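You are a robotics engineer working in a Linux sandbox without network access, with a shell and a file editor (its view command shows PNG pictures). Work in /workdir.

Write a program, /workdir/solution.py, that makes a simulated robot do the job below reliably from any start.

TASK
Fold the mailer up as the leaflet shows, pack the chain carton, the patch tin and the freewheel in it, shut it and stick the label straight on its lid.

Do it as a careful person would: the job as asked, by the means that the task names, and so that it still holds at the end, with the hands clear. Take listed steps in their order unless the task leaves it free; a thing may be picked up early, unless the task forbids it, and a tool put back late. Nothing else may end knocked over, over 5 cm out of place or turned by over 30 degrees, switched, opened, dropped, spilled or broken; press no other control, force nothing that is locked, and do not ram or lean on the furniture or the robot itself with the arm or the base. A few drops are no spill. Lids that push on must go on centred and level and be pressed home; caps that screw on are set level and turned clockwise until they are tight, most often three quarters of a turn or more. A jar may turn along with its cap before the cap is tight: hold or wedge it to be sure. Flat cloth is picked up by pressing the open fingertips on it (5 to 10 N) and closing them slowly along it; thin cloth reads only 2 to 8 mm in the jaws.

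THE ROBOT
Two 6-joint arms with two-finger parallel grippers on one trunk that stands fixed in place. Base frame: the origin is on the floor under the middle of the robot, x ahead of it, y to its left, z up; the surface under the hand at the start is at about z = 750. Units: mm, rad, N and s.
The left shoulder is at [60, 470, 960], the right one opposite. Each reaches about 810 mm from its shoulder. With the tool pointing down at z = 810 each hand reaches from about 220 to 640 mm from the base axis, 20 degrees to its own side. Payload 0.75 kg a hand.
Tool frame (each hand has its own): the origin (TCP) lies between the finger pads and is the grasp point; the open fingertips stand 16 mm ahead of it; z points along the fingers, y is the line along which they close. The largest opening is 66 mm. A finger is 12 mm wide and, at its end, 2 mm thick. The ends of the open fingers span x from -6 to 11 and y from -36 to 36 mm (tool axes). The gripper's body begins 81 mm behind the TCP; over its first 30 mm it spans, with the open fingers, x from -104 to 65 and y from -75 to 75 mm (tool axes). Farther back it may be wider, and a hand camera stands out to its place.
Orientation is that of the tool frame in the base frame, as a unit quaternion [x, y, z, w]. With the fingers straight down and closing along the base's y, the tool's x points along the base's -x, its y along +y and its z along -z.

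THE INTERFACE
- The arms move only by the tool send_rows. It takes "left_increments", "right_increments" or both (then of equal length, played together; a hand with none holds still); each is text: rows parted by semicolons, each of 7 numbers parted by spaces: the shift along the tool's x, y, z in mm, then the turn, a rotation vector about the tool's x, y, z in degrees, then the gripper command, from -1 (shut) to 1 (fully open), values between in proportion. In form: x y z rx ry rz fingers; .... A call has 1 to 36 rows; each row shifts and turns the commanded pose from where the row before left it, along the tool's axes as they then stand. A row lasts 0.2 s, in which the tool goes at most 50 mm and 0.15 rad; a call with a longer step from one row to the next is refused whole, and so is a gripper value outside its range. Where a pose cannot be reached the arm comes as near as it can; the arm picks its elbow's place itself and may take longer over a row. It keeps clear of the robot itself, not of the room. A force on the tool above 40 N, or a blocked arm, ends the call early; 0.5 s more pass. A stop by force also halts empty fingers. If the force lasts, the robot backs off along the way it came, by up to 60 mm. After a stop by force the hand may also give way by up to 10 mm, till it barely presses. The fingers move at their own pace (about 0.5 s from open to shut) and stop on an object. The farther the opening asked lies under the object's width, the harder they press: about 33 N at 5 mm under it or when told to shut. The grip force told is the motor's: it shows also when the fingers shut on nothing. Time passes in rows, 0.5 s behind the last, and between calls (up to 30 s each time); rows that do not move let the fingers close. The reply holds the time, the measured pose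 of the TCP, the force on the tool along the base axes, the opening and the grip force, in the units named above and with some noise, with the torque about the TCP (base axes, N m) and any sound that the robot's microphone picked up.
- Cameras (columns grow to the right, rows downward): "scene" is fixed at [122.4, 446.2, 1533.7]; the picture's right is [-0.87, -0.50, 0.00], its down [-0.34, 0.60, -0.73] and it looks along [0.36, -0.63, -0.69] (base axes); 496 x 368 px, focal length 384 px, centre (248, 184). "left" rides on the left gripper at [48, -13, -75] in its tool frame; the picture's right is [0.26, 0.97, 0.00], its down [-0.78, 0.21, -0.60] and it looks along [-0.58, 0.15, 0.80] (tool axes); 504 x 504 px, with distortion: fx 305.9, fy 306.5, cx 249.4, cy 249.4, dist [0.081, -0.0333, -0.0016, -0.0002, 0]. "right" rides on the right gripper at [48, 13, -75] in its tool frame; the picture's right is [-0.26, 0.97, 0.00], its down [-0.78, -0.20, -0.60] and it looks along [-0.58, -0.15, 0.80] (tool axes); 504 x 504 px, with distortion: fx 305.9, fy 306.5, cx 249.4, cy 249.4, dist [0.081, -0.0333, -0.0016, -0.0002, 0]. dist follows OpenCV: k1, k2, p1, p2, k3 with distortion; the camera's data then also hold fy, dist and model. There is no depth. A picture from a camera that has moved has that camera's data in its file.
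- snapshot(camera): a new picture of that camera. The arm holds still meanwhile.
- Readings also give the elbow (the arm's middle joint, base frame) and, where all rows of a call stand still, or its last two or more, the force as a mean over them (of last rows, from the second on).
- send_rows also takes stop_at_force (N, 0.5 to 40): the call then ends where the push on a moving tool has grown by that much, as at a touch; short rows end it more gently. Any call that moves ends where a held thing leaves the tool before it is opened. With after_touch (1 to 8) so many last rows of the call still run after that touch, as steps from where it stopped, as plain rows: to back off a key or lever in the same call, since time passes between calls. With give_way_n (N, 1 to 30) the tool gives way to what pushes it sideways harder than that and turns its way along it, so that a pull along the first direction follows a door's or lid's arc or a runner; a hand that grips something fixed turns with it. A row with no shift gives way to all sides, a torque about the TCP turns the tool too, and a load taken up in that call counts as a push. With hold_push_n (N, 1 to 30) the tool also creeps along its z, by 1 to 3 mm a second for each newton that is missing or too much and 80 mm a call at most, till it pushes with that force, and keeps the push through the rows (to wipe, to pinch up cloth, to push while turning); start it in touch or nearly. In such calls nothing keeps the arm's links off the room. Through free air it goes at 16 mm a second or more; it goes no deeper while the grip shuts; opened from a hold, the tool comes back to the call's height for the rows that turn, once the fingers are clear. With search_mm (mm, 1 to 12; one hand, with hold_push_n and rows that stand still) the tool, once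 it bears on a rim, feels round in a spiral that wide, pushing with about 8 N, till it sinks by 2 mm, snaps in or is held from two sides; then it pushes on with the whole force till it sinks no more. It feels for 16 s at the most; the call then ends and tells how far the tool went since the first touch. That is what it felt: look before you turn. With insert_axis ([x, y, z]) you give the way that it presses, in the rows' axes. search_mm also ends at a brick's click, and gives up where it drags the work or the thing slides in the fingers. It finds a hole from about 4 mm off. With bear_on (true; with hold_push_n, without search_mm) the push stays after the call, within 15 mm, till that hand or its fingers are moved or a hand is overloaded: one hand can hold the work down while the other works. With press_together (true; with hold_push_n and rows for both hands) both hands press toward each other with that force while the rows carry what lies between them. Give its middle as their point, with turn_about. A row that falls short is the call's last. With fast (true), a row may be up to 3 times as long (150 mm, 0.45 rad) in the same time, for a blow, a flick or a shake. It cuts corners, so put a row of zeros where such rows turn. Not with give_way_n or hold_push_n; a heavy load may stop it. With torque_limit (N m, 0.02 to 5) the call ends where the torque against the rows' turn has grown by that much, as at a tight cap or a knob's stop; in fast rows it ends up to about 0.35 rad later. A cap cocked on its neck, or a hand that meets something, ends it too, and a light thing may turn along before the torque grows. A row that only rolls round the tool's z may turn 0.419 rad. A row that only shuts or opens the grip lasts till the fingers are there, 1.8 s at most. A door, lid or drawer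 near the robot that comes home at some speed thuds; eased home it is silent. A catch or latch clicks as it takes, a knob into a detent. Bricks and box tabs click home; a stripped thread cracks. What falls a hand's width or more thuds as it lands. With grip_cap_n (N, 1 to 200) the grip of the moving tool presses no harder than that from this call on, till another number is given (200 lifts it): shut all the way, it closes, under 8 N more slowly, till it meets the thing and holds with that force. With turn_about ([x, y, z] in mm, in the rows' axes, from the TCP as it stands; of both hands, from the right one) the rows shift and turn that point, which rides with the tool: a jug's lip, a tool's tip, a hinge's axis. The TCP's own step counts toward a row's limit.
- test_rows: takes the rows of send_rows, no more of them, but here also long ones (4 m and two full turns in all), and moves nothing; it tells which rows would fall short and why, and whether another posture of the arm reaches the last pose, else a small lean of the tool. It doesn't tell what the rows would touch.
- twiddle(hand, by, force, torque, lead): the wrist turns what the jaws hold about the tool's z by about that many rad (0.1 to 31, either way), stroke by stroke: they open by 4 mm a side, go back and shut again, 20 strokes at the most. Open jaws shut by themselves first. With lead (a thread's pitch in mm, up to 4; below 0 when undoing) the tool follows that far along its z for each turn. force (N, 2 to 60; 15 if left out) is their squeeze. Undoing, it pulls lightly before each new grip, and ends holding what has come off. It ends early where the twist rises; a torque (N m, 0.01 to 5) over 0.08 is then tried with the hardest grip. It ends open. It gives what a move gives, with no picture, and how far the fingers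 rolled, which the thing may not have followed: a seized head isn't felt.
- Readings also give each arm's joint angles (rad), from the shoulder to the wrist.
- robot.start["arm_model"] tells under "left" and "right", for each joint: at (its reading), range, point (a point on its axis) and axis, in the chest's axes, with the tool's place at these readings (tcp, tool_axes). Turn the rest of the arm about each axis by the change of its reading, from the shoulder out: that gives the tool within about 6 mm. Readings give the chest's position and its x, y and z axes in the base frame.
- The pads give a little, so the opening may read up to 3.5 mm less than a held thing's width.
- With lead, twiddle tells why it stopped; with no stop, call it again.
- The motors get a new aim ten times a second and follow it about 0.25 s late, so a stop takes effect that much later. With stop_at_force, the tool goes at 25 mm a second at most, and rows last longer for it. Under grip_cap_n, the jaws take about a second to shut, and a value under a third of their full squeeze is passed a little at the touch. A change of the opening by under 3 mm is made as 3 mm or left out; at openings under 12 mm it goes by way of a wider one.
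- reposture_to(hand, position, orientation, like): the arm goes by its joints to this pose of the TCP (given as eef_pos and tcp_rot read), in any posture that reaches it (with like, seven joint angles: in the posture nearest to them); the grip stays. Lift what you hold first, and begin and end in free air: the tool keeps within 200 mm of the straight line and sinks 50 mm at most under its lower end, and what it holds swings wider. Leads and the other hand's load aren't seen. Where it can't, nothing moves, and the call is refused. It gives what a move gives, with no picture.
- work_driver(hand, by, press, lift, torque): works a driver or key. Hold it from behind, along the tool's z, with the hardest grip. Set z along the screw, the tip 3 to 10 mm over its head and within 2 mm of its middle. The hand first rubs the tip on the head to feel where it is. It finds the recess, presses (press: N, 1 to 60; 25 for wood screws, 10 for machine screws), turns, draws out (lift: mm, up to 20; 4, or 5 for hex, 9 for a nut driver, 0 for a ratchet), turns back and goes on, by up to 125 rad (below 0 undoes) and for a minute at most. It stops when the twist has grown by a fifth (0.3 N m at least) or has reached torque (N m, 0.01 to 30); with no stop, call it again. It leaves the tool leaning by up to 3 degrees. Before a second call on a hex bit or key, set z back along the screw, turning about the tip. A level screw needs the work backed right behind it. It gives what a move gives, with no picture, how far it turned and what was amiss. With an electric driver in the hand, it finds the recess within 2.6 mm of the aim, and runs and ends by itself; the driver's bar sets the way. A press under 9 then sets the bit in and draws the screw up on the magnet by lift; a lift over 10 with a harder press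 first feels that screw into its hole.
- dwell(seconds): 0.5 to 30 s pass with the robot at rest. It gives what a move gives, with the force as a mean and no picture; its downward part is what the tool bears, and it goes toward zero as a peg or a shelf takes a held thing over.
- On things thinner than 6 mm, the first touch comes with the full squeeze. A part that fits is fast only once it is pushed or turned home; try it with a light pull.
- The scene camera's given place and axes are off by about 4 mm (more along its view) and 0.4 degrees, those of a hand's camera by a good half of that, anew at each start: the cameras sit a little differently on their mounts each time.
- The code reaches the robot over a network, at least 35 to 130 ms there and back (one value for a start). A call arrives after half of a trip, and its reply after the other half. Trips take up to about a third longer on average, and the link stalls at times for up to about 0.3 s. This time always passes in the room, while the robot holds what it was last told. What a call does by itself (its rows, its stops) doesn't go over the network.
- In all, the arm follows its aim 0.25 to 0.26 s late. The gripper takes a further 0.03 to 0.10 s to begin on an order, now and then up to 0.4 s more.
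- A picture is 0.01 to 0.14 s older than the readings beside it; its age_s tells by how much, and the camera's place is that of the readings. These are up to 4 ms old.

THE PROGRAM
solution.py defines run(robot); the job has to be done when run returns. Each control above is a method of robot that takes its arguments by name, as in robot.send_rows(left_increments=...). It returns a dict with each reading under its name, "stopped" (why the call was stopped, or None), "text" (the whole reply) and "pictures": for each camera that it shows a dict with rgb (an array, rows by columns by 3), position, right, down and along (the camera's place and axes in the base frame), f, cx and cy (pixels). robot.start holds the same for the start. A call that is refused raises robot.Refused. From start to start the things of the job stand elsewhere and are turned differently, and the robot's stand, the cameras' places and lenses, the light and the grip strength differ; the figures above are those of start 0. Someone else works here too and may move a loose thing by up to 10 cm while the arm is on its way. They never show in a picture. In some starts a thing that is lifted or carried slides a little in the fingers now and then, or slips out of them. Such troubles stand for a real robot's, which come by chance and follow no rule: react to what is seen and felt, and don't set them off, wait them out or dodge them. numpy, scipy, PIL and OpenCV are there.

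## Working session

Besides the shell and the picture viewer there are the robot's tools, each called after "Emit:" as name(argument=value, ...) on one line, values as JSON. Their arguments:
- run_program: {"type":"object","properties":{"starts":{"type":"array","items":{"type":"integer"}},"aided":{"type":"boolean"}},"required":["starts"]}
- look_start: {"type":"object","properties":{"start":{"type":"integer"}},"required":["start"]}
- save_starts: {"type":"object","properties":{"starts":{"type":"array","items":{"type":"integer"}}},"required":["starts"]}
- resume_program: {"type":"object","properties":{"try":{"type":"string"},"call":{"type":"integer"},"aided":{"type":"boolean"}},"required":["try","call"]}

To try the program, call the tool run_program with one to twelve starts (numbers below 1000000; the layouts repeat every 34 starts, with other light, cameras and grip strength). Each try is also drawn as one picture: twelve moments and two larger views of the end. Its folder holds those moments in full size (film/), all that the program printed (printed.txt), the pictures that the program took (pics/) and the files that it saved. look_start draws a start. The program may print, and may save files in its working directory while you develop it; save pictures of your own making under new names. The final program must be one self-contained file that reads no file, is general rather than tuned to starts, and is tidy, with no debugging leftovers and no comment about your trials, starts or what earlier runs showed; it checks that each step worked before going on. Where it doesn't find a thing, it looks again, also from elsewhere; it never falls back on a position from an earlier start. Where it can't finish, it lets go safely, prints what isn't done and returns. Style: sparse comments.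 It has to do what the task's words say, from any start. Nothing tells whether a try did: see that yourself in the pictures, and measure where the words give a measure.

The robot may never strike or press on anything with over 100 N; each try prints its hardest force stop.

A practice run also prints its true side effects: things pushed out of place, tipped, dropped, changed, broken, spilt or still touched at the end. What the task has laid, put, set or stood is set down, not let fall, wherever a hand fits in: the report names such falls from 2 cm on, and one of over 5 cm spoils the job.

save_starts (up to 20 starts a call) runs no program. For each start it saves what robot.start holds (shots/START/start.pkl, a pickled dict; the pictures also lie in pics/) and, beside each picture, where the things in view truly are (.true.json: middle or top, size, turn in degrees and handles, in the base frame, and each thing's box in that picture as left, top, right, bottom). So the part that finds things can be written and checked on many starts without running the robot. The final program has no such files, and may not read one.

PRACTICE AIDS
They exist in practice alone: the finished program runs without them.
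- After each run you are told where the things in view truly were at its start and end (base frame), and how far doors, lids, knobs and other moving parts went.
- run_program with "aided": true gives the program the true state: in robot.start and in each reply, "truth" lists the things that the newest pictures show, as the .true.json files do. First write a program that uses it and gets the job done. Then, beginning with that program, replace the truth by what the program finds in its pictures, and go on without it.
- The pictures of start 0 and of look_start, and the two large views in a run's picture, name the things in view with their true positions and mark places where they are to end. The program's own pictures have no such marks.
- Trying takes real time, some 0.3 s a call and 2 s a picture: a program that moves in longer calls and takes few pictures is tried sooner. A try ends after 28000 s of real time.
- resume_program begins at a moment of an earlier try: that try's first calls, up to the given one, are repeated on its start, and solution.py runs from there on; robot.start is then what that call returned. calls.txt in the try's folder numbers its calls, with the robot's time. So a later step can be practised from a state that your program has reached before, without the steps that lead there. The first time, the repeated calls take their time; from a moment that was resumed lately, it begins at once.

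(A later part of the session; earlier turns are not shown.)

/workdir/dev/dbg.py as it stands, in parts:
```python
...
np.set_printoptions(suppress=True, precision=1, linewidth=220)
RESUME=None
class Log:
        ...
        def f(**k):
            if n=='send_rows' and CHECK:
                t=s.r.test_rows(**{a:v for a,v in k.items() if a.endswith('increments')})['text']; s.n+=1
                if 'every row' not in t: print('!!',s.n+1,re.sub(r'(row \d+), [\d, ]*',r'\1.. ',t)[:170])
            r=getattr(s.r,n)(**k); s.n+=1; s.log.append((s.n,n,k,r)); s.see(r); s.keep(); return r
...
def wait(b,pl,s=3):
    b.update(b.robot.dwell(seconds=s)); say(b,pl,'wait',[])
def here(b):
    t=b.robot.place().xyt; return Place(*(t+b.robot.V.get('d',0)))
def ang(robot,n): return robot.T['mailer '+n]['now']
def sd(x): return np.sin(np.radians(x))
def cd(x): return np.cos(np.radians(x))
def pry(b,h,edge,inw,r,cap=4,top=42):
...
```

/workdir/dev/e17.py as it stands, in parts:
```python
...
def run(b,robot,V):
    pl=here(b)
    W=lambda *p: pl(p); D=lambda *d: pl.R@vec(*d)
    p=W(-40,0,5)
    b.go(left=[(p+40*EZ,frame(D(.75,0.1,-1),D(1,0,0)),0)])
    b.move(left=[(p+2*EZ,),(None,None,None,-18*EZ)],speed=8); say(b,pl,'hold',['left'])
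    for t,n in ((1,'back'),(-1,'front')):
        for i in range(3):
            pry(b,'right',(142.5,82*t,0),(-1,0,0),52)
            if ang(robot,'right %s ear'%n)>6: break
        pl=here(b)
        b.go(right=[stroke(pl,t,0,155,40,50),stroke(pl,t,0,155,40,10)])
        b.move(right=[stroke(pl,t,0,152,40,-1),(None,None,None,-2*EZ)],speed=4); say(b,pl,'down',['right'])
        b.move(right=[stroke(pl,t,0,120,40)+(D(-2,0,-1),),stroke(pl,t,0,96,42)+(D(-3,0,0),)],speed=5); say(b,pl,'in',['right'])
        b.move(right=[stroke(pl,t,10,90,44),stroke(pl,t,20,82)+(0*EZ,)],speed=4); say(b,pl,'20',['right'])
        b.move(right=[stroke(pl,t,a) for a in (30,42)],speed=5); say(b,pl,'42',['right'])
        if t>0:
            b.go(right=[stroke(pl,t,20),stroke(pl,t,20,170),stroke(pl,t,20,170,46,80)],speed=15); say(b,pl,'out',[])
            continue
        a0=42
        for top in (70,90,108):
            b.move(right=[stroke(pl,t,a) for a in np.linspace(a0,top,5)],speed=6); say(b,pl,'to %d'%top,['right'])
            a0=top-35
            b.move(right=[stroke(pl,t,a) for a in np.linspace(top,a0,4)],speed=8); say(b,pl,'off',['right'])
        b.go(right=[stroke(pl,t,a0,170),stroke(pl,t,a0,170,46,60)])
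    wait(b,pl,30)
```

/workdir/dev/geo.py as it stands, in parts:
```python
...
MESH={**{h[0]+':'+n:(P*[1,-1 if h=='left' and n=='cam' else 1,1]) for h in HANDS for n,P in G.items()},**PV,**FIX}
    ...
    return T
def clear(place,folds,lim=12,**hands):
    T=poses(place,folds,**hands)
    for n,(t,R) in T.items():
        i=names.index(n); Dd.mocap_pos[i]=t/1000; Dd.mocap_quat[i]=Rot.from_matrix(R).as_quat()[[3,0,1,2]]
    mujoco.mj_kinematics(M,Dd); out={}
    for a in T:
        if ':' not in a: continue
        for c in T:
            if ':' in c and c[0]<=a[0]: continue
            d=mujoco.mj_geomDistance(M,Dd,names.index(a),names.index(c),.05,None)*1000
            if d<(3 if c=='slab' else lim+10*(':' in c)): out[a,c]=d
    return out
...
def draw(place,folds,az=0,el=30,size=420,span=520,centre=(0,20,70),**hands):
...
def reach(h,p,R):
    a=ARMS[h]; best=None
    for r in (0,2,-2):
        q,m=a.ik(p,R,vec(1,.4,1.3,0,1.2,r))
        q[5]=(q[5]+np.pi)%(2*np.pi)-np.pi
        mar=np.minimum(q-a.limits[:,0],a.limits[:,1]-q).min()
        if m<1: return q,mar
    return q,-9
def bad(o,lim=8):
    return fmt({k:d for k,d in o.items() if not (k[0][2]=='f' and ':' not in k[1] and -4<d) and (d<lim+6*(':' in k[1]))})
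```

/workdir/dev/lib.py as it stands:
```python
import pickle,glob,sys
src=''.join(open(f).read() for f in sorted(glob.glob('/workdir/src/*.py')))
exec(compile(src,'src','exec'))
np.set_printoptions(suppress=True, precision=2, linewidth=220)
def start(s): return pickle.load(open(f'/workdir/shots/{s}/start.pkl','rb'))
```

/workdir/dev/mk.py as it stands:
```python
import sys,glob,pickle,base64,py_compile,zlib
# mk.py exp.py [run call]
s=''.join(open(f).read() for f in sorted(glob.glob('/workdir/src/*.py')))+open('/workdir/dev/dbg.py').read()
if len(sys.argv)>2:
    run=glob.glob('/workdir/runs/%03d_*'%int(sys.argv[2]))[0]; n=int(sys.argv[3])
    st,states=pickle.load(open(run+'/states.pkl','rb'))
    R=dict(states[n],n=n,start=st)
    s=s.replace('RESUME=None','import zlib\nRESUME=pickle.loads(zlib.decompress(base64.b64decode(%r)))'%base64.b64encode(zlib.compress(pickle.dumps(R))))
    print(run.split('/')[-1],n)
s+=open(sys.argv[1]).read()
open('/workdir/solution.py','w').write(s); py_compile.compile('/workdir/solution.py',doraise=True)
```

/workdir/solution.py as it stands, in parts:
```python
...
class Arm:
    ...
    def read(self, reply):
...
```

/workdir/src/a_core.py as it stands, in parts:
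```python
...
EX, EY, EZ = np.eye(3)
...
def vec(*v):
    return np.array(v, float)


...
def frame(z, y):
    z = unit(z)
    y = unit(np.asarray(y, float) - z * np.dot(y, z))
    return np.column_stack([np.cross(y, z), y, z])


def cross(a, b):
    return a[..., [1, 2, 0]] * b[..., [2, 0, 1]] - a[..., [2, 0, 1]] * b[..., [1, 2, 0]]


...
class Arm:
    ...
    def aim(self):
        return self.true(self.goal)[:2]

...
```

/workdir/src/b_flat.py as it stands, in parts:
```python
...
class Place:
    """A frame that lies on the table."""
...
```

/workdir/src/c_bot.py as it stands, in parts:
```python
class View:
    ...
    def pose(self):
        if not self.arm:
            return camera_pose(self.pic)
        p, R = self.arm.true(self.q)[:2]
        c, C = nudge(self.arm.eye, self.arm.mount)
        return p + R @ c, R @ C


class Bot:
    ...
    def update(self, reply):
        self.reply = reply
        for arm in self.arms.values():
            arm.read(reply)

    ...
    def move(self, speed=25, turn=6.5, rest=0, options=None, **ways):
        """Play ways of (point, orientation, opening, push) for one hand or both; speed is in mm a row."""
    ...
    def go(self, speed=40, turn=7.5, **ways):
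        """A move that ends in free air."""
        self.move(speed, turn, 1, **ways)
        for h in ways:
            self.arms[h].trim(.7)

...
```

Emit:
resume_program(try="022_start19", call=59, aided=true)

```text
start 19: the program ran to its end; ended at 108 s after 0 calls; force stops 0; side effects: none; picture: runs/029_start19/film.png
truly, at the start (base frame, mm): mailer middle [372.0, -137.0, 751.0], turned -95.0 degrees; chain carton middle [560.0, 206.0, 759.0], turned 68.0 degrees; mailer inside top [376.0, -137.0, 753.0], turned -95.0 degrees; patch tin middle [429.0, 210.0, 758.0], turned 79.0 degrees; freewheel middle [348.0, 291.0, 758.0], turned 173.0 degrees; mailer left inner wall middle [390.0, 56.0, 751.0], turned to 0.0 degrees (shut 90.0, open 0.0); mailer left wall top middle [387.0, 22.0, 751.0], turned to 0.0 degrees (shut 90.0, open 0.0); mailer left outer wall middle [383.0, -13.0, 751.0], turned to -0.0 degrees (shut 90.0, open 0.0); mailer left front ear middle [296.0, -14.0, 751.0], turned to -0.0 degrees (shut 90.0, open 0.0); mailer front wall middle [284.0, -129.0, 751.0], turned to 0.0 degrees (shut 90.0, open 0.0); mailer right front ear middle [275.0, -243.0, 751.0], turned to -0.0 degrees (shut 90.0, open 0.0); mailer left back ear middle [469.0, -31.0, 751.0], turned to 0.0 degrees (shut 90.0, open 0.0); mailer right outer wall middle [360.0, -261.0, 751.0], turned to -0.0 degrees (shut 90.0, open 0.0); mailer back wall middle [460.0, -145.0, 751.0], turned to -0.0 degrees (shut 90.0, open 0.0); mailer right wall top middle [357.0, -296.0, 751.0], turned to 0.0 degrees (shut 90.0, open 0.0); mailer right back ear middle [447.0, -260.0, 751.0], turned to 0.0 degrees (shut 90.0, open 0.0)
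truly, at the end (base frame, mm): mailer middle [379.0, -31.0, 751.0], turned -91.0 degrees; chain carton middle [560.0, 206.0, 759.0], turned 68.0 degrees; mailer inside top [383.0, -31.0, 753.0], turned -91.0 degrees; patch tin middle [435.0, 229.0, 758.0], turned 73.0 degrees; freewheel middle [348.0, 291.0, 758.0], turned 173.0 degrees; label middle [484.0, -493.0, 825.0], turned -111.0 degrees; mailer right inner wall middle [377.0, -225.0, 752.0], turned to -0.0 degrees (shut 90.0, open 0.0); mailer right wall top middle [377.0, -190.0, 752.0], turned to 0.4 degrees (shut 90.0, open 0.0); label feeder middle [522.0, -508.0, 787.0], turned -111.0 degrees; mailer left inner wall middle [382.0, 164.0, 752.0], turned to 0.1 degrees (shut 90.0, open 0.0); mailer right outer wall middle [378.0, -156.0, 752.0], turned to 0.0 degrees (shut 90.0, open 0.0); mailer right back ear middle [464.0, -147.0, 752.0], turned to 0.1 degrees (shut 90.0, open 0.0); mailer left wall top middle [382.0, 129.0, 752.0], turned to 0.3 degrees (shut 90.0, open 0.0); mailer left outer wall middle [381.0, 94.0, 752.0], turned to 0.0 degrees (shut 90.0, open 0.0); mailer right lid wing middle [553.0, -138.0, 752.0], turned to 0.1 degrees (shut 90.0, open 0.0); mailer left back ear middle [468.0, 83.0, 752.0], turned to 0.0 degrees (shut 90.0, open 0.0)
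truly, parts that move: mailer left inner wall turns from 90 (shut) to 0 (open) degrees: 0 at the start, 0 to 0.1 on the way, 0.1 at the end; mailer left wall top turns from 90 (shut) to 0 (open) degrees: 0 at the start, 0 to 0.3 on the way, 0.3 at the end; mailer left outer wall turns from 90 (shut) to 0 (open) degrees: -0 at the start, -0 to -0 on the way, 0 at the end; mailer left front ear turns from 90 (shut) to 0 (open) degrees: -0 at the start, -0 to -0 on the way, -0 at the end; mailer front wall turns from 90 (shut) to 0 (open) degrees: 0 at the start, 0 to 0 on the way, 0 at the end; mailer right front ear turns from 90 (shut) to 0 (open) degrees: -0 at the start, -0 to -0 on the way, 0 at the end; mailer left back ear turns from 90 (shut) to 0 (open) degrees: 0 at the start, 0 to 0 on the way, 0 at the end; mailer right outer wall turns from 90 (shut) to 0 (open) degrees: -0 at the start, -0 to -0 on the way, 0 at the end
FAILED the left hand cannot reach [384.  12. 795.] [0.8 0.6 1.7 1.  0.5 3.1]
```

```bash
cd /workdir && cat > dev/dry.py <<'EOF'
# kinematic dry run of solution.py: reach, slab, table and hand-hand clearance
import sys,io,contextlib,traceback
g={}; exec(open('/workdir/dev/geo.py').read(),g)
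s={'__name__':'sol'}; exec(compile(open('/workdir/solution.py').read(),'/workdir/solution.py','exec'),s); np=s['np']
seen={}
def play(self,paths,options=None):
    where=[f.lineno for f in traceback.extract_stack() if f.filename.endswith('solution.py') and f.name not in ('move','go','swing')][-1]
    for i in range(max(map(len,paths.values()))):
        for h,p in paths.items():
            a=self.arms[h]; q,a.opening,a.push=p[min(i,len(p)-1)]; a.goal=a.q=q.copy(); a.width=a.opening
        o=g['clear'](g['Place'](2000,0,0),{},**{h:(*a.pose,a.opening) for h,a in self.arms.items()})
        for k,d in o.items():
            if k[1]=='table' and (k[0][2]=='f' or d>6): continue
            if ':' in k[1] and d>12: continue
            seen.setdefault(where,{})[k]=min(d,seen.get(where,{}).get(k,99))
    return None
s['Bot'].play=play; s['DRY']=True; s['Log'].save=lambda self:None
S=g['start'](int(sys.argv[1]) if len(sys.argv)>1 else 19)
class Fake:
    start=dict(S); Refused=Exception
    def __getattr__(self,n): return lambda **k: dict(S)
if s['RESUME']: Fake.start={'pictures':{}}; s['RESUME']['start']['pictures']=S['pictures']
s['Bot'].update=lambda self,r:None
buf=io.StringIO()
with contextlib.redirect_stdout(buf): s['run'](Fake())
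for l in buf.getvalue().split('\n'):
    if 'FAILED' in l or 'DRY' in l: print(l)
L=open('/workdir/solution.py').read().split('\n')
for w,o in seen.items(): print('DRY',L[w-1].strip()[:70],'->',g['fmt'](dict(sorted(o.items(),key=lambda x:x[1])[:3])))
EOF
sed -i 's/^RESUME=None/RESUME=None\nDRY=False/' dev/dbg.py
sed -i 's/D(.75,0.1,-1),D(1,0,0)/D(.75,0.1,-1),D(1,.6,0)/' dev/e17.py
python3 dev/mk.py dev/e17.py 22 59 && python3 dev/dry.py
```

```text
022_start19 59
DRY b.move(left=[(p+2*EZ,),(None,None,None,-18*EZ)],speed=8); say(b,pl,'ho -> l:rail|table 0
DRY b.go(**{h:[(None,None,58),(e+off+45*EZ,R),(e+off+10*EZ,)]}) -> l:rail|table 0
DRY b.move(**{h:[(e+off-1*EZ,),(None,None,None,-4*EZ)]},speed=4) -> l:rail|table 0
DRY b.move(**{h:[(None,None,0,-2*EZ+3*n)]},rest=5,options=dict(grip_cap_n= -> l:rail|table 0
DRY try: b.move(**{h:way},speed=2.5) -> l:rail|table 0
DRY b.move(**{h:[(None,None,66,0*EZ),(e+off-8*n+50*EZ,)]},speed=10,options -> l:rail|table 0
DRY b.go(right=[stroke(pl,t,0,155,40,50),stroke(pl,t,0,155,40,10)]) -> l:rail|table 0
DRY b.move(right=[stroke(pl,t,0,152,40,-1),(None,None,None,-2*EZ)],speed=4 -> l:rail|table 0 r:rail|table 0
DRY b.move(right=[stroke(pl,t,0,120,40)+(D(-2,0,-1),),stroke(pl,t,0,96,42) -> l:rail|table 0 r:rail|table 0
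DRY b.move(right=[stroke(pl,t,10,90,44),stroke(pl,t,20,82)+(0*EZ,)],speed= -> l:rail|table 0 r:rail|table 0
DRY b.move(right=[stroke(pl,t,a) for a in (30,42)],speed=5); say(b,pl,'42' -> l:rail|table 0 r:rail|table 0 r:cam|slab 0
DRY b.go(right=[stroke(pl,t,20),stroke(pl,t,20,170),stroke(pl,t,20,170,46, -> l:rail|table 0 r:rail|table 0
DRY b.move(right=[stroke(pl,t,a) for a in np.linspace(a0,top,5)],speed=6); -> l:rail|table 0 r:rail|table 0
DRY b.move(right=[stroke(pl,t,a) for a in np.linspace(top,a0,4)],speed=8); -> l:rail|table 0
DRY b.go(right=[stroke(pl,t,a0,170),stroke(pl,t,a0,170,46,60)]) -> l:rail|table 0
```

```bash
cd /workdir && python3 - <<'EOF'
s=open('dev/geo.py').read()
s=s.replace("            if d<(3 if c=='slab'","""            if abs(d)<1e-3: d=sat(a,c,T)
            if d<(3 if c=='slab'""")
s=s.replace("def clear(","""EQ={n:ConvexHull(P).equations for n,P in MESH.items()}
def sat(a,c,T):
    f=lambda a,c:((((MESH[c]@T[c][1].T+T[c][0]-T[a][0])@T[a][1])@EQ[a][:,:3].T).min(0)+EQ[a][:,3]).max()
    return max(f(a,c),f(c,a))
def clear(""")
open('dev/geo.py','w').write(s)
EOF
python3 dev/dry.py
```

```text
(no output)
```

Emit:
resume_program(try="022_start19", call=59, aided=true)

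```text
start 19: the program ran to its end; ended at 162 s after 42 calls; force stops 1, the hardest at 40 N; side effects: spares box is still touched; picture: runs/030_start19/film.png
truly, at the start (base frame, mm): mailer middle [372.0, -137.0, 751.0], turned -95.0 degrees; chain carton middle [560.0, 206.0, 759.0], turned 68.0 degrees; mailer inside top [376.0, -137.0, 753.0], turned -95.0 degrees; patch tin middle [429.0, 210.0, 758.0], turned 79.0 degrees; freewheel middle [348.0, 291.0, 758.0], turned 173.0 degrees; mailer left inner wall middle [390.0, 56.0, 751.0], turned to 0.0 degrees (shut 90.0, open 0.0); mailer left wall top middle [387.0, 22.0, 751.0], turned to 0.0 degrees (shut 90.0, open 0.0); mailer left outer wall middle [383.0, -13.0, 751.0], turned to -0.0 degrees (shut 90.0, open 0.0); mailer left front ear middle [296.0, -14.0, 751.0], turned to -0.0 degrees (shut 90.0, open 0.0); mailer front wall middle [284.0, -129.0, 751.0], turned to 0.0 degrees (shut 90.0, open 0.0); mailer right front ear middle [275.0, -243.0, 751.0], turned to -0.0 degrees (shut 90.0, open 0.0); mailer left back ear middle [469.0, -31.0, 751.0], turned to 0.0 degrees (shut 90.0, open 0.0); mailer right outer wall middle [360.0, -261.0, 751.0], turned to -0.0 degrees (shut 90.0, open 0.0); mailer back wall middle [460.0, -145.0, 751.0], turned to -0.0 degrees (shut 90.0, open 0.0); mailer right wall top middle [357.0, -296.0, 751.0], turned to 0.0 degrees (shut 90.0, open 0.0); mailer right back ear middle [447.0, -260.0, 751.0], turned to 0.0 degrees (shut 90.0, open 0.0)
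truly, at the end (base frame, mm): mailer middle [385.0, -29.0, 751.0], turned -88.0 degrees; chain carton middle [560.0, 206.0, 759.0], turned 68.0 degrees; mailer inside top [389.0, -28.0, 753.0], turned -88.0 degrees; patch tin middle [435.0, 232.0, 758.0], turned 72.0 degrees; freewheel middle [348.0, 291.0, 758.0], turned 173.0 degrees; label middle [484.0, -493.0, 825.0], turned -111.0 degrees; mailer right front ear middle [302.0, -147.0, 754.0], turned to 6.1 degrees (shut 90.0, open 0.0); mailer left outer wall middle [380.0, 96.0, 752.0], turned to 0.4 degrees (shut 90.0, open 0.0); mailer front wall middle [297.0, -32.0, 752.0], turned to 0.0 degrees (shut 90.0, open 0.0); mailer right wall top middle [391.0, -188.0, 752.0], turned to 0.3 degrees (shut 90.0, open 0.0); mailer right outer wall middle [389.0, -154.0, 752.0], turned to 0.1 degrees (shut 90.0, open 0.0); mailer left front ear middle [294.0, 83.0, 752.0], turned to 1.1 degrees (shut 90.0, open 0.0); mailer back wall middle [473.0, -25.0, 752.0], turned to 0.4 degrees (shut 90.0, open 0.0); mailer right inner wall middle [392.0, -223.0, 752.0], turned to -0.0 degrees (shut 90.0, open 0.0); mailer left wall top middle [379.0, 131.0, 752.0], turned to 0.3 degrees (shut 90.0, open 0.0); mailer left back ear middle [467.0, 90.0, 752.0], turned to 0.1 degrees (shut 90.0, open 0.0)
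truly, parts that move: mailer left inner wall turns from 90 (shut) to 0 (open) degrees: 0 at the start, 0 to 0.1 on the way, 0.1 at the end; mailer left wall top turns from 90 (shut) to 0 (open) degrees: 0 at the start, 0 to 0.3 on the way, 0.3 at the end; mailer left outer wall turns from 90 (shut) to 0 (open) degrees: -0 at the start, -0 to 0.6 on the way, 0.4 at the end; mailer left front ear turns from 90 (shut) to 0 (open) degrees: -0 at the start, -0 to 1.1 on the way, 1.1 at the end; mailer front wall turns from 90 (shut) to 0 (open) degrees: 0 at the start, 0 to 0.2 on the way, 0 at the end; mailer right front ear turns from 90 (shut) to 0 (open) degrees: -0 at the start, -0 to 6.1 on the way, 6.1 at the end; mailer left back ear turns from 90 (shut) to 0 (open) degrees: 0 at the start, 0 to 0.1 on the way, 0.1 at the end; mailer right outer wall turns from 90 (shut) to 0 (open) degrees: -0 at the start, -0 to 0.2 on the way, 0.1 at the end
63 hold l [-38.9  -2.1   4.4] e[ 1.1 -2.1 -2.6] F[ 3  1 14] w0 [379 -31 751 y-91 t0]  
71 pried r [96.  83.7 49.8] e[-8.4  1.7 10.7] F[ 6 -1  0] w33 [382 -29 751 y-89 t0] RBE59 
73 off [382 -29 751 y-89 t0] RBE26 
77 down r [134.5  99.5  30.8] e[0.9 3.  2.8] F[  4 -10  10] w65 [382 -29 751 y-89 t0] RBE26 
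79 in r [ 75.4 100.6  30.8] e[-2.1  2.1  1.7] F[ 9 -9  6] w66 [382 -29 751 y-89 t0] RBE34 
81 20 r [ 69.7 103.8  32.2] e[ 6.2  2.5 -7.9] F[ 5 -2 -8] w66 [383 -29 751 y-88 t0] BW5 RBE35 
83 42 r [72.  99.4 39.4] e[ 10.4   4.6 -15.5] F[ -1  14 -14] w66 [382 -29 752 y-89 t1] BW13 RBE37 
85 out [384 -28 751 y-88 t0] RBE27 
93 pried r [ 99.1 -82.8  42. ] e[-5.3 -0.8  2.9] F[-1  0 -6] w26 [384 -28 751 y-88 t0] RFE6 
95 off [384 -28 751 y-88 t0] RFE6 
99 down r [134.6 -95.7  29.3] e[1.1 0.8 1.2] F[ 6 -4 10] w65 [384 -28 751 y-88 t0] RFE6 
FAILED stopped: stopped in row 4 (right hand): the force on the tool passed its limit at 40 N (the readings are from after the stop); the commanded pose is now the measured one
```

```bash
cd /workdir && cat > dev/e18.py <<'EOF'
@guarded
def run(b,robot,V):
    pl=here(b)
    W=lambda *p: pl(p); D=lambda *d: pl.R@vec(*d)
    p=W(-40,0,5)
    b.go(left=[(p+40*EZ,frame(D(.75,0.1,-1),D(1,.6,0)),0)])
    b.move(left=[(p+2*EZ,),(None,None,None,-18*EZ)],speed=8)
    for i in range(3):
        pry(b,'right',(142.5,82,0),(-1,0,0),52)
        if ang(robot,'right back ear')>14: break
    pl=here(b); n='right back ear'
    R=frame(D(-.45,0,-1),D(-1,0,0))
    def P(a,r=42): return W(90+r*cd(a)+5*sd(a),82,max(5,1.3+r*sd(a)-5*cd(a)))
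    b.go(right=[(W(160,82,50),R,0),(W(160,82,6),)])
    rest=ang(robot,n)
    for top,hold in ((60,0),(60,10),(90,0),(90,10),(120,0),(120,10),(150,0),(150,10)):
        b.move(right=[(P(a),None,None,2*D(-sd(a),0,cd(a))*(a>rest)) for a in np.linspace(rest-5,top,8)],speed=6); a1=ang(robot,n); F=b.arms['right'].force@pl.R; e=(b.arms['right'].pose[0]-b.arms['right'].aim[0])@pl.R
        if hold: b.update(robot.dwell(seconds=hold))
        a2=ang(robot,n); w=ang(robot,'back wall')
        b.move(right=[(P(a)+D(8,0,0),None,None,0*EZ) for a in np.linspace(top,max(rest-10,10),6)],speed=10); rest=ang(robot,n)
        b.update(robot.dwell(seconds=3))
        print(robot.n,top,hold,'at',a1,a2,'wall',w,'F',F,'e',e,'rest',rest,ang(robot,n))
    wait(b,pl,30)
EOF
python3 dev/mk.py dev/e18.py 22 59 && python3 dev/dry.py
```

```text
022_start19 59
```

Emit:
resume_program(try="022_start19", call=59, aided=true)

```text
start 19: the program ran to its end; ended at 280 s after 61 calls; force stops 0; side effects: spares box is still touched; picture: runs/031_start19/film.png
truly, at the start (base frame, mm): mailer middle [372.0, -137.0, 751.0], turned -95.0 degrees; chain carton middle [560.0, 206.0, 759.0], turned 68.0 degrees; mailer inside top [376.0, -137.0, 753.0], turned -95.0 degrees; patch tin middle [429.0, 210.0, 758.0], turned 79.0 degrees; freewheel middle [348.0, 291.0, 758.0], turned 173.0 degrees; mailer left inner wall middle [390.0, 56.0, 751.0], turned to 0.0 degrees (shut 90.0, open 0.0); mailer left wall top middle [387.0, 22.0, 751.0], turned to 0.0 degrees (shut 90.0, open 0.0); mailer left outer wall middle [383.0, -13.0, 751.0], turned to -0.0 degrees (shut 90.0, open 0.0); mailer left front ear middle [296.0, -14.0, 751.0], turned to -0.0 degrees (shut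 90.0, open 0.0); mailer front wall middle [284.0, -129.0, 751.0], turned to 0.0 degrees (shut 90.0, open 0.0); mailer right front ear middle [275.0, -243.0, 751.0], turned to -0.0 degrees (shut 90.0, open 0.0); mailer left back ear middle [469.0, -31.0, 751.0], turned to 0.0 degrees (shut 90.0, open 0.0); mailer right outer wall middle [360.0, -261.0, 751.0], turned to -0.0 degrees (shut 90.0, open 0.0); mailer back wall middle [460.0, -145.0, 751.0], turned to -0.0 degrees (shut 90.0, open 0.0); mailer right wall top middle [357.0, -296.0, 751.0], turned to 0.0 degrees (shut 90.0, open 0.0); mailer right back ear middle [447.0, -260.0, 751.0], turned to 0.0 degrees (shut 90.0, open 0.0)
truly, at the end (base frame, mm): mailer middle [383.0, -29.0, 751.0], turned -88.0 degrees; chain carton middle [560.0, 206.0, 759.0], turned 68.0 degrees; mailer inside top [387.0, -29.0, 753.0], turned -88.0 degrees; patch tin middle [435.0, 231.0, 758.0], turned 73.0 degrees; freewheel middle [348.0, 291.0, 758.0], turned 173.0 degrees; label middle [484.0, -493.0, 825.0], turned -111.0 degrees; mailer right back ear middle [473.0, -118.0, 777.0], turned to 86.8 degrees (shut 90.0, open 0.0); mailer left outer wall middle [380.0, 96.0, 751.0], turned to 0.0 degrees (shut 90.0, open 0.0); mailer front wall middle [296.0, -32.0, 752.0], turned to 0.1 degrees (shut 90.0, open 0.0); mailer right outer wall middle [387.0, -154.0, 751.0], turned to 0.0 degrees (shut 90.0, open 0.0); mailer left front ear middle [293.0, 83.0, 752.0], turned to 0.0 degrees (shut 90.0, open 0.0); mailer right lid wing middle [561.0, -129.0, 752.0], turned to 0.1 degrees (shut 90.0, open 0.0); mailer right wall top middle [388.0, -189.0, 752.0], turned to 0.3 degrees (shut 90.0, open 0.0); mailer back wall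 middle [471.0, -26.0, 751.0], turned to 0.0 degrees (shut 90.0, open 0.0); mailer left wall top middle [379.0, 131.0, 752.0], turned to 0.2 degrees (shut 90.0, open 0.0); mailer left back ear middle [467.0, 89.0, 752.0], turned to 0.1 degrees (shut 90.0, open 0.0)
truly, parts that move: mailer left inner wall turns from 90 (shut) to 0 (open) degrees: 0 at the start, 0 to 0.1 on the way, 0.1 at the end; mailer left wall top turns from 90 (shut) to 0 (open) degrees: 0 at the start, 0 to 0.3 on the way, 0.2 at the end; mailer left outer wall turns from 90 (shut) to 0 (open) degrees: -0 at the start, -0 to -0 on the way, 0 at the end; mailer left front ear turns from 90 (shut) to 0 (open) degrees: -0 at the start, -0 to -0 on the way, 0 at the end; mailer front wall turns from 90 (shut) to 0 (open) degrees: 0 at the start, 0 to 0.1 on the way, 0.1 at the end; mailer right front ear turns from 90 (shut) to 0 (open) degrees: -0 at the start, -0 to -0 on the way, 0 at the end; mailer left back ear turns from 90 (shut) to 0 (open) degrees: 0 at the start, 0 to 0.1 on the way, 0.1 at the end; mailer right outer wall turns from 90 (shut) to 0 (open) degrees: -0 at the start, -0 to 0.1 on the way, 0 at the end
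71 pried r [95.2 83.5 50.4] e[-9.2  1.5 11.3] F[ 5 -3 -1] w34 [382 -30 751 y-89 t0] RBE60 
73 off [382 -30 751 y-89 t0] RBE27 
80 60 0 at 65.8 65.8 wall 0.0 F [ 1.5 -0.6 -5.7] e [-3.8  4.   2.2] rest 22.5 22.5
86 60 10 at 62.5 65.9 wall 0.0 F [ 1.1  0.3 -6. ] e [-2.3  2.7  1. ] rest 36.5 36.5
91 90 0 at 87.7 87.7 wall 0.0 F [ 5.2 -5.1  2.9] e [-3.7  2.3 -0.4] rest 42.7 42.7
97 90 10 at 87.3 89.7 wall 0.0 F [ 7.7 -8.7  1.9] e [-2.9  2.   1.6] rest 51.7 51.7
102 120 0 at 116.2 116.2 wall 0.0 F [ 7.8 -8.4  1.5] e [-2.5  2.4  1.4] rest 58.6 58.6
108 120 10 at 117.5 119.6 wall 0.0 F [ 7.4 -8.4  1.9] e [-3.5  1.5  1.3] rest 70.2 70.2
113 150 0 at 145.9 145.9 wall 0.0 F [ 6.4 -8.8  4. ] e [-1.8  2.1  0.6] rest 77.4 77.4
119 150 10 at 144.8 146.8 wall 0.0 F [ 6.  -6.8  4. ] e [-1.2  1.3  1.4] rest 86.9 86.9
120 wait [383 -29 751 y-88 t0] RBE87
```

```bash
cd /workdir && python3 - <<'EOF'
s=open('dev/e18.py').read()
s=s.replace("((60,0),(60,10),(90,0),(90,10),(120,0),(120,10),(150,0),(150,10))","((92,0),(92,0),(92,30),(92,30),(92,60),(92,120),(130,30),(130,60))")
s=s.replace("if hold: b.update(robot.dwell(seconds=hold))","for _ in range(hold//30): b.update(robot.dwell(seconds=30))")
s=s.replace("    p=W(-40,0,5)\n","    '''").replace("    pl=here(b); n='right back ear'","    '''\n    pl=here(b); n='right back ear'")
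open('dev/e19.py','w').write(s)
EOF
python3 dev/mk.py dev/e19.py 31 73 && python3 dev/dry.py
```

```text
031_start19 73
```

Emit:
resume_program(try="031_start19", call=73, aided=true)

```text
start 19: the program ran to its end; ended at 569 s after 54 calls; force stops 0; side effects: spares box is still touched; picture: runs/032_start19/film.png
truly, at the start (base frame, mm): mailer middle [372.0, -137.0, 751.0], turned -95.0 degrees; chain carton middle [560.0, 206.0, 759.0], turned 68.0 degrees; mailer inside top [376.0, -137.0, 753.0], turned -95.0 degrees; patch tin middle [429.0, 210.0, 758.0], turned 79.0 degrees; freewheel middle [348.0, 291.0, 758.0], turned 173.0 degrees; mailer left inner wall middle [390.0, 56.0, 751.0], turned to 0.0 degrees (shut 90.0, open 0.0); mailer left wall top middle [387.0, 22.0, 751.0], turned to 0.0 degrees (shut 90.0, open 0.0); mailer left outer wall middle [383.0, -13.0, 751.0], turned to -0.0 degrees (shut 90.0, open 0.0); mailer left front ear middle [296.0, -14.0, 751.0], turned to -0.0 degrees (shut 90.0, open 0.0); mailer front wall middle [284.0, -129.0, 751.0], turned to 0.0 degrees (shut 90.0, open 0.0); mailer right front ear middle [275.0, -243.0, 751.0], turned to -0.0 degrees (shut 90.0, open 0.0); mailer left back ear middle [469.0, -31.0, 751.0], turned to 0.0 degrees (shut 90.0, open 0.0); mailer right outer wall middle [360.0, -261.0, 751.0], turned to -0.0 degrees (shut 90.0, open 0.0); mailer back wall middle [460.0, -145.0, 751.0], turned to -0.0 degrees (shut 90.0, open 0.0); mailer right wall top middle [357.0, -296.0, 751.0], turned to 0.0 degrees (shut 90.0, open 0.0); mailer right back ear middle [447.0, -260.0, 751.0], turned to 0.0 degrees (shut 90.0, open 0.0)
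truly, at the end (base frame, mm): mailer middle [383.0, -29.0, 751.0], turned -89.0 degrees; chain carton middle [560.0, 206.0, 759.0], turned 68.0 degrees; mailer inside top [387.0, -29.0, 753.0], turned -89.0 degrees; patch tin middle [435.0, 231.0, 758.0], turned 73.0 degrees; freewheel middle [348.0, 291.0, 758.0], turned 173.0 degrees; label middle [484.0, -493.0, 825.0], turned -111.0 degrees; mailer right back ear middle [471.0, -122.0, 776.0], turned to 78.2 degrees (shut 90.0, open 0.0); mailer left outer wall middle [380.0, 96.0, 751.0], turned to 0.0 degrees (shut 90.0, open 0.0); mailer front wall middle [295.0, -31.0, 752.0], turned to 0.0 degrees (shut 90.0, open 0.0); mailer right outer wall middle [385.0, -154.0, 751.0], turned to 0.0 degrees (shut 90.0, open 0.0); mailer left front ear middle [294.0, 84.0, 752.0], turned to 0.0 degrees (shut 90.0, open 0.0); mailer right lid wing middle [560.0, -131.0, 752.0], turned to 0.1 degrees (shut 90.0, open 0.0); mailer back wall middle [471.0, -27.0, 751.0], turned to 0.0 degrees (shut 90.0, open 0.0); mailer right wall top middle [386.0, -189.0, 752.0], turned to 0.2 degrees (shut 90.0, open 0.0); mailer left wall top middle [379.0, 131.0, 752.0], turned to 0.1 degrees (shut 90.0, open 0.0); mailer left back ear middle [467.0, 88.0, 752.0], turned to 0.1 degrees (shut 90.0, open 0.0)
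truly, parts that move: mailer left inner wall turns from 90 (shut) to 0 (open) degrees: 0 at the start, 0 to 0.1 on the way, 0.1 at the end; mailer left wall top turns from 90 (shut) to 0 (open) degrees: 0 at the start, 0 to 0.3 on the way, 0.1 at the end; mailer left outer wall turns from 90 (shut) to 0 (open) degrees: -0 at the start, -0 to -0 on the way, 0 at the end; mailer left front ear turns from 90 (shut) to 0 (open) degrees: -0 at the start, -0 to -0 on the way, 0 at the end; mailer front wall turns from 90 (shut) to 0 (open) degrees: 0 at the start, 0 to 0.1 on the way, 0 at the end; mailer right front ear turns from 90 (shut) to 0 (open) degrees: -0 at the start, -0 to -0 on the way, 0 at the end; mailer left back ear turns from 90 (shut) to 0 (open) degrees: 0 at the start, 0 to 0.1 on the way, 0.1 at the end; mailer right outer wall turns from 90 (shut) to 0 (open) degrees: -0 at the start, -0 to 0.1 on the way, 0 at the end
80 92 0 at 89.7 89.7 wall 0.0 F [ 6.4 -8.9  1.4] e [-2.4  2.2  2. ] rest 43.4 43.4
85 92 0 at 90.6 90.6 wall 0.0 F [ 5.9 -9.3  2. ] e [-2.8  0.6  1.3] rest 45.8 45.8
91 92 30 at 90.9 94.0 wall 0.0 F [ 6.5 -9.1  1.6] e [-3.1  0.7  0.8] rest 54.7 54.7
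97 92 30 at 91.6 94.6 wall 0.0 F [ 6.2 -8.6  2.2] e [-3.9  0.6  1.6] rest 55.0 55.0
104 92 60 at 92.2 95.6 wall 0.0 F [ 6.4 -8.9  1.7] e [-4.5 -0.9  2.1] rest 55.7 55.7
113 92 120 at 93.3 95.7 wall 0.0 F [ 6.8 -9.3  1. ] e [-5.2  0.4  2. ] rest 55.9 55.9
119 130 30 at 127.1 131.6 wall 0.0 F [ 6.9 -8.4  2.8] e [-2.1  1.3  0.9] rest 78.1 78.1
126 130 60 at 126.1 131.6 wall 0.0 F [ 7.2 -9.2  2.5] e [-2.4  1.   2. ] rest 78.2 78.2
127 wait [383 -29 751 y-89 t0] RBE78
```

```bash
cd /workdir && cat > tmp/a.py <<'EOF'
exec(open('/workdir/dev/geo.py').read())
sd=lambda x:np.sin(np.radians(x)); cd=lambda x:np.cos(np.radians(x))
pl=Place(378,-31,-np.pi/2); W=lambda *p: pl(p); D=lambda *d: pl.R@vec(*d)
def fork(t,a,l=15,r=47):
    e=np.interp(a,[10,60,100,150],[42,27,25,33]); yaw=np.interp(a,[90,150],[0,12]) if t>0 else np.interp(a,[0,60],[-30,0])
    out=vec(cd(e)*cd(yaw),-sd(yaw)*cd(e),sd(e)); rad=vec(0,t*cd(a),sd(a)); n=vec(0,-t*sd(a),cd(a))
    ear=np.degrees(np.arctan2(out@n,out[0])); d=cd(ear)*EX+sd(ear)*n
    return (pl(vec(90,56.5*t,1.3)+r*rad+l*d),frame(D(*-out),t*D(*np.cross(d,rad))*t*t*(1)*t*t),3),ear
for tip,z,y in (((-35,-35,5),(.45,.5,-1),(0,1,0)),((-30,-30,5),(.3,.45,-1),(-.3,1,0))):
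  L=(W(*tip),frame(D(*z),D(*y)),0); print(L[1][:,0]@pl.R,reach('left',*L[:2])); ims=[]
  for a in (0,30,60,90,110,130,150):
    R,ear=fork(1,a)
    for lid in range(0,-120,-3):
        F={'back':a,'right back ear':ear,'lid':lid}; o=clear(pl,F,left=L,right=R)
        if not any(k[0][0]=='l' and k[1] in('lid','flap','left wing','right wing') and d<0 for k,d in o.items()): break
    print(a,'ear %.0f'%ear,'lid',lid,*reach('right',*R[:2]),bad(o))
    if a in(90,150): ims+=[draw(pl,F,az,el,left=L,right=R) for az,el in((90,5),(20,40))]
cv2.imwrite('/workdir/tmp/m.png',np.vstack([np.hstack(ims[:2]),np.hstack(ims[2:])]))
EOF
python3 tmp/a.py
```

```text
[-0.91  0.   -0.41] (array([ 1.11,  0.67,  1.73, -0.87,  0.27,  0.42]), np.float64(0.5504312744481364))
0 ear 42 lid 0 [ 0.39  0.8   1.59  1.23  0.82 -0.53] 0.4176012341209453 
30 ear 32 lid 0 [ 0.37  0.76  1.67  1.36  0.88 -1.09] 0.4625190553696189 
60 ear 14 lid 0 [ 0.35  0.75  1.77  1.55  0.99 -1.85] 0.4724593693089666 
90 ear 0 lid 0 [ 0.36  0.71  1.87  1.62  1.01 -2.51] 0.5138096117898878 
110 ear -6 lid 0 [ 0.4   0.66  1.99  1.74  0.95 -2.98] 0.07287088452788382 
130 ear -15 lid -27 [0.44 0.62 2.08 1.86 0.86 2.84] 0.21291271327886907 l:rail|lid 2 l:rail|left wing 4
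150 ear -25 lid -60 [0.5  0.6  2.14 1.99 0.77 2.38] 0.6259981445380056 r:f-|right wing -7 l:rail|left wing 4 l:rail|lid 4
[-0.88 -0.27 -0.38] (array([ 1.12,  0.72,  1.59, -0.56,  0.47,  0.36]), np.float64(0.5046805107143322))
0 ear 42 lid 0 [ 0.39  0.8   1.59  1.23  0.82 -0.53] 0.4176012341209453 
30 ear 32 lid 0 [ 0.37  0.76  1.67  1.36  0.88 -1.09] 0.4625190553696189 
60 ear 14 lid 0 [ 0.35  0.75  1.77  1.55  0.99 -1.85] 0.4724593693089666 
90 ear 0 lid 0 [ 0.36  0.71  1.87  1.62  1.01 -2.51] 0.5138096117898878 
110 ear -6 lid 0 [ 0.4   0.66  1.99  1.74  0.95 -2.98] 0.07287088452788382 l:rail|lid 6
130 ear -15 lid -36 [0.44 0.62 2.08 1.86 0.86 2.84] 0.21291271327886907 l:rail|lid 2
150 ear -25 lid -66 [0.5  0.6  2.14 1.99 0.77 2.38] 0.6259981445380056 r:f-|right wing -6 l:rail|lid 2 l:rail|left wing 7
```

View /workdir/tmp/m.png

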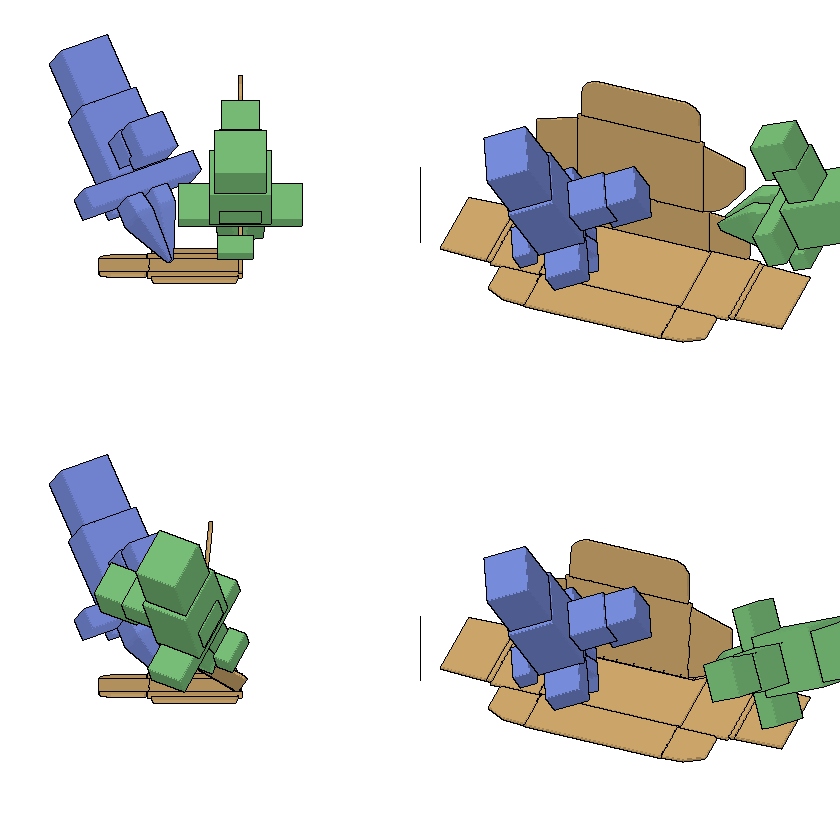

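```bash
cd /workdir; ls; ls src dev tmp runs | head -120; wc -l src/*.py dev/*.py
```

```text
__pycache__
dev
pics
runs
shots
solution.py
src
start0
tmp
dev:
dbg.py
dry.py
e1.py
e10.py
e11.py
e12.py
e13.py
e14.py
e15.py
e16.py
e17.py
e18.py
e19.py
e2.py
e3.py
e4.py
e5.py
e6.py
e7.py
e8.py
e9.py
geo.py
kin0.py
last.sh
lib.py
lib0.py
logc.py
mk.py
mk.sh
mont.py
replay.py
txt.py
views.py
vis0.py
vis1.py

runs:
003_start0
004_start0
005_start0
006_start0
007_start24
008_start24
009_start19
010_start19
011_start24
012_start24
013_start30
014_start3
014_start30
015_start30
016_start19
017_start19
018_start19
019_start19
020_start19
021_start19
022_start19
023_start19
024_start19
025_start19
026_start19
027_start19
028_start19
029_start19
030_start19
031_start19
032_start19

src:
a_core.py
b_flat.py
c_bot.py
d_box.py

tmp:
D.pkl
a.py
b.py
lay.py
leaf.png
m.png
m2.png
poses.pkl
scenes0.png
scenes1.png
scenes2.png
  175 src/a_core.py
  118 src/b_flat.py
  134 src/c_bot.py
   40 src/d_box.py
  101 dev/dbg.py
   29 dev/dry.py
   15 dev/e1.py
   14 dev/e10.py
   30 dev/e11.py
   31 dev/e12.py
   38 dev/e13.py
   35 dev/e14.py
   36 dev/e15.py
   38 dev/e16.py
   33 dev/e17.py
   23 dev/e18.py
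   23 dev/e19.py
   26 dev/e2.py
   33 dev/e3.py
   12 dev/e4.py
   23 dev/e5.py
   21 dev/e6.py
   23 dev/e7.py
   16 dev/e8.py
   11 dev/e9.py
   71 dev/geo.py
   33 dev/kin0.py
    5 dev/lib.py
   55 dev/lib0.py
    8 dev/logc.py
   11 dev/mk.py
   16 dev/mont.py
   24 dev/replay.py
    6 dev/txt.py
   42 dev/views.py
   27 dev/vis0.py
   99 dev/vis1.py
 1475 total
```

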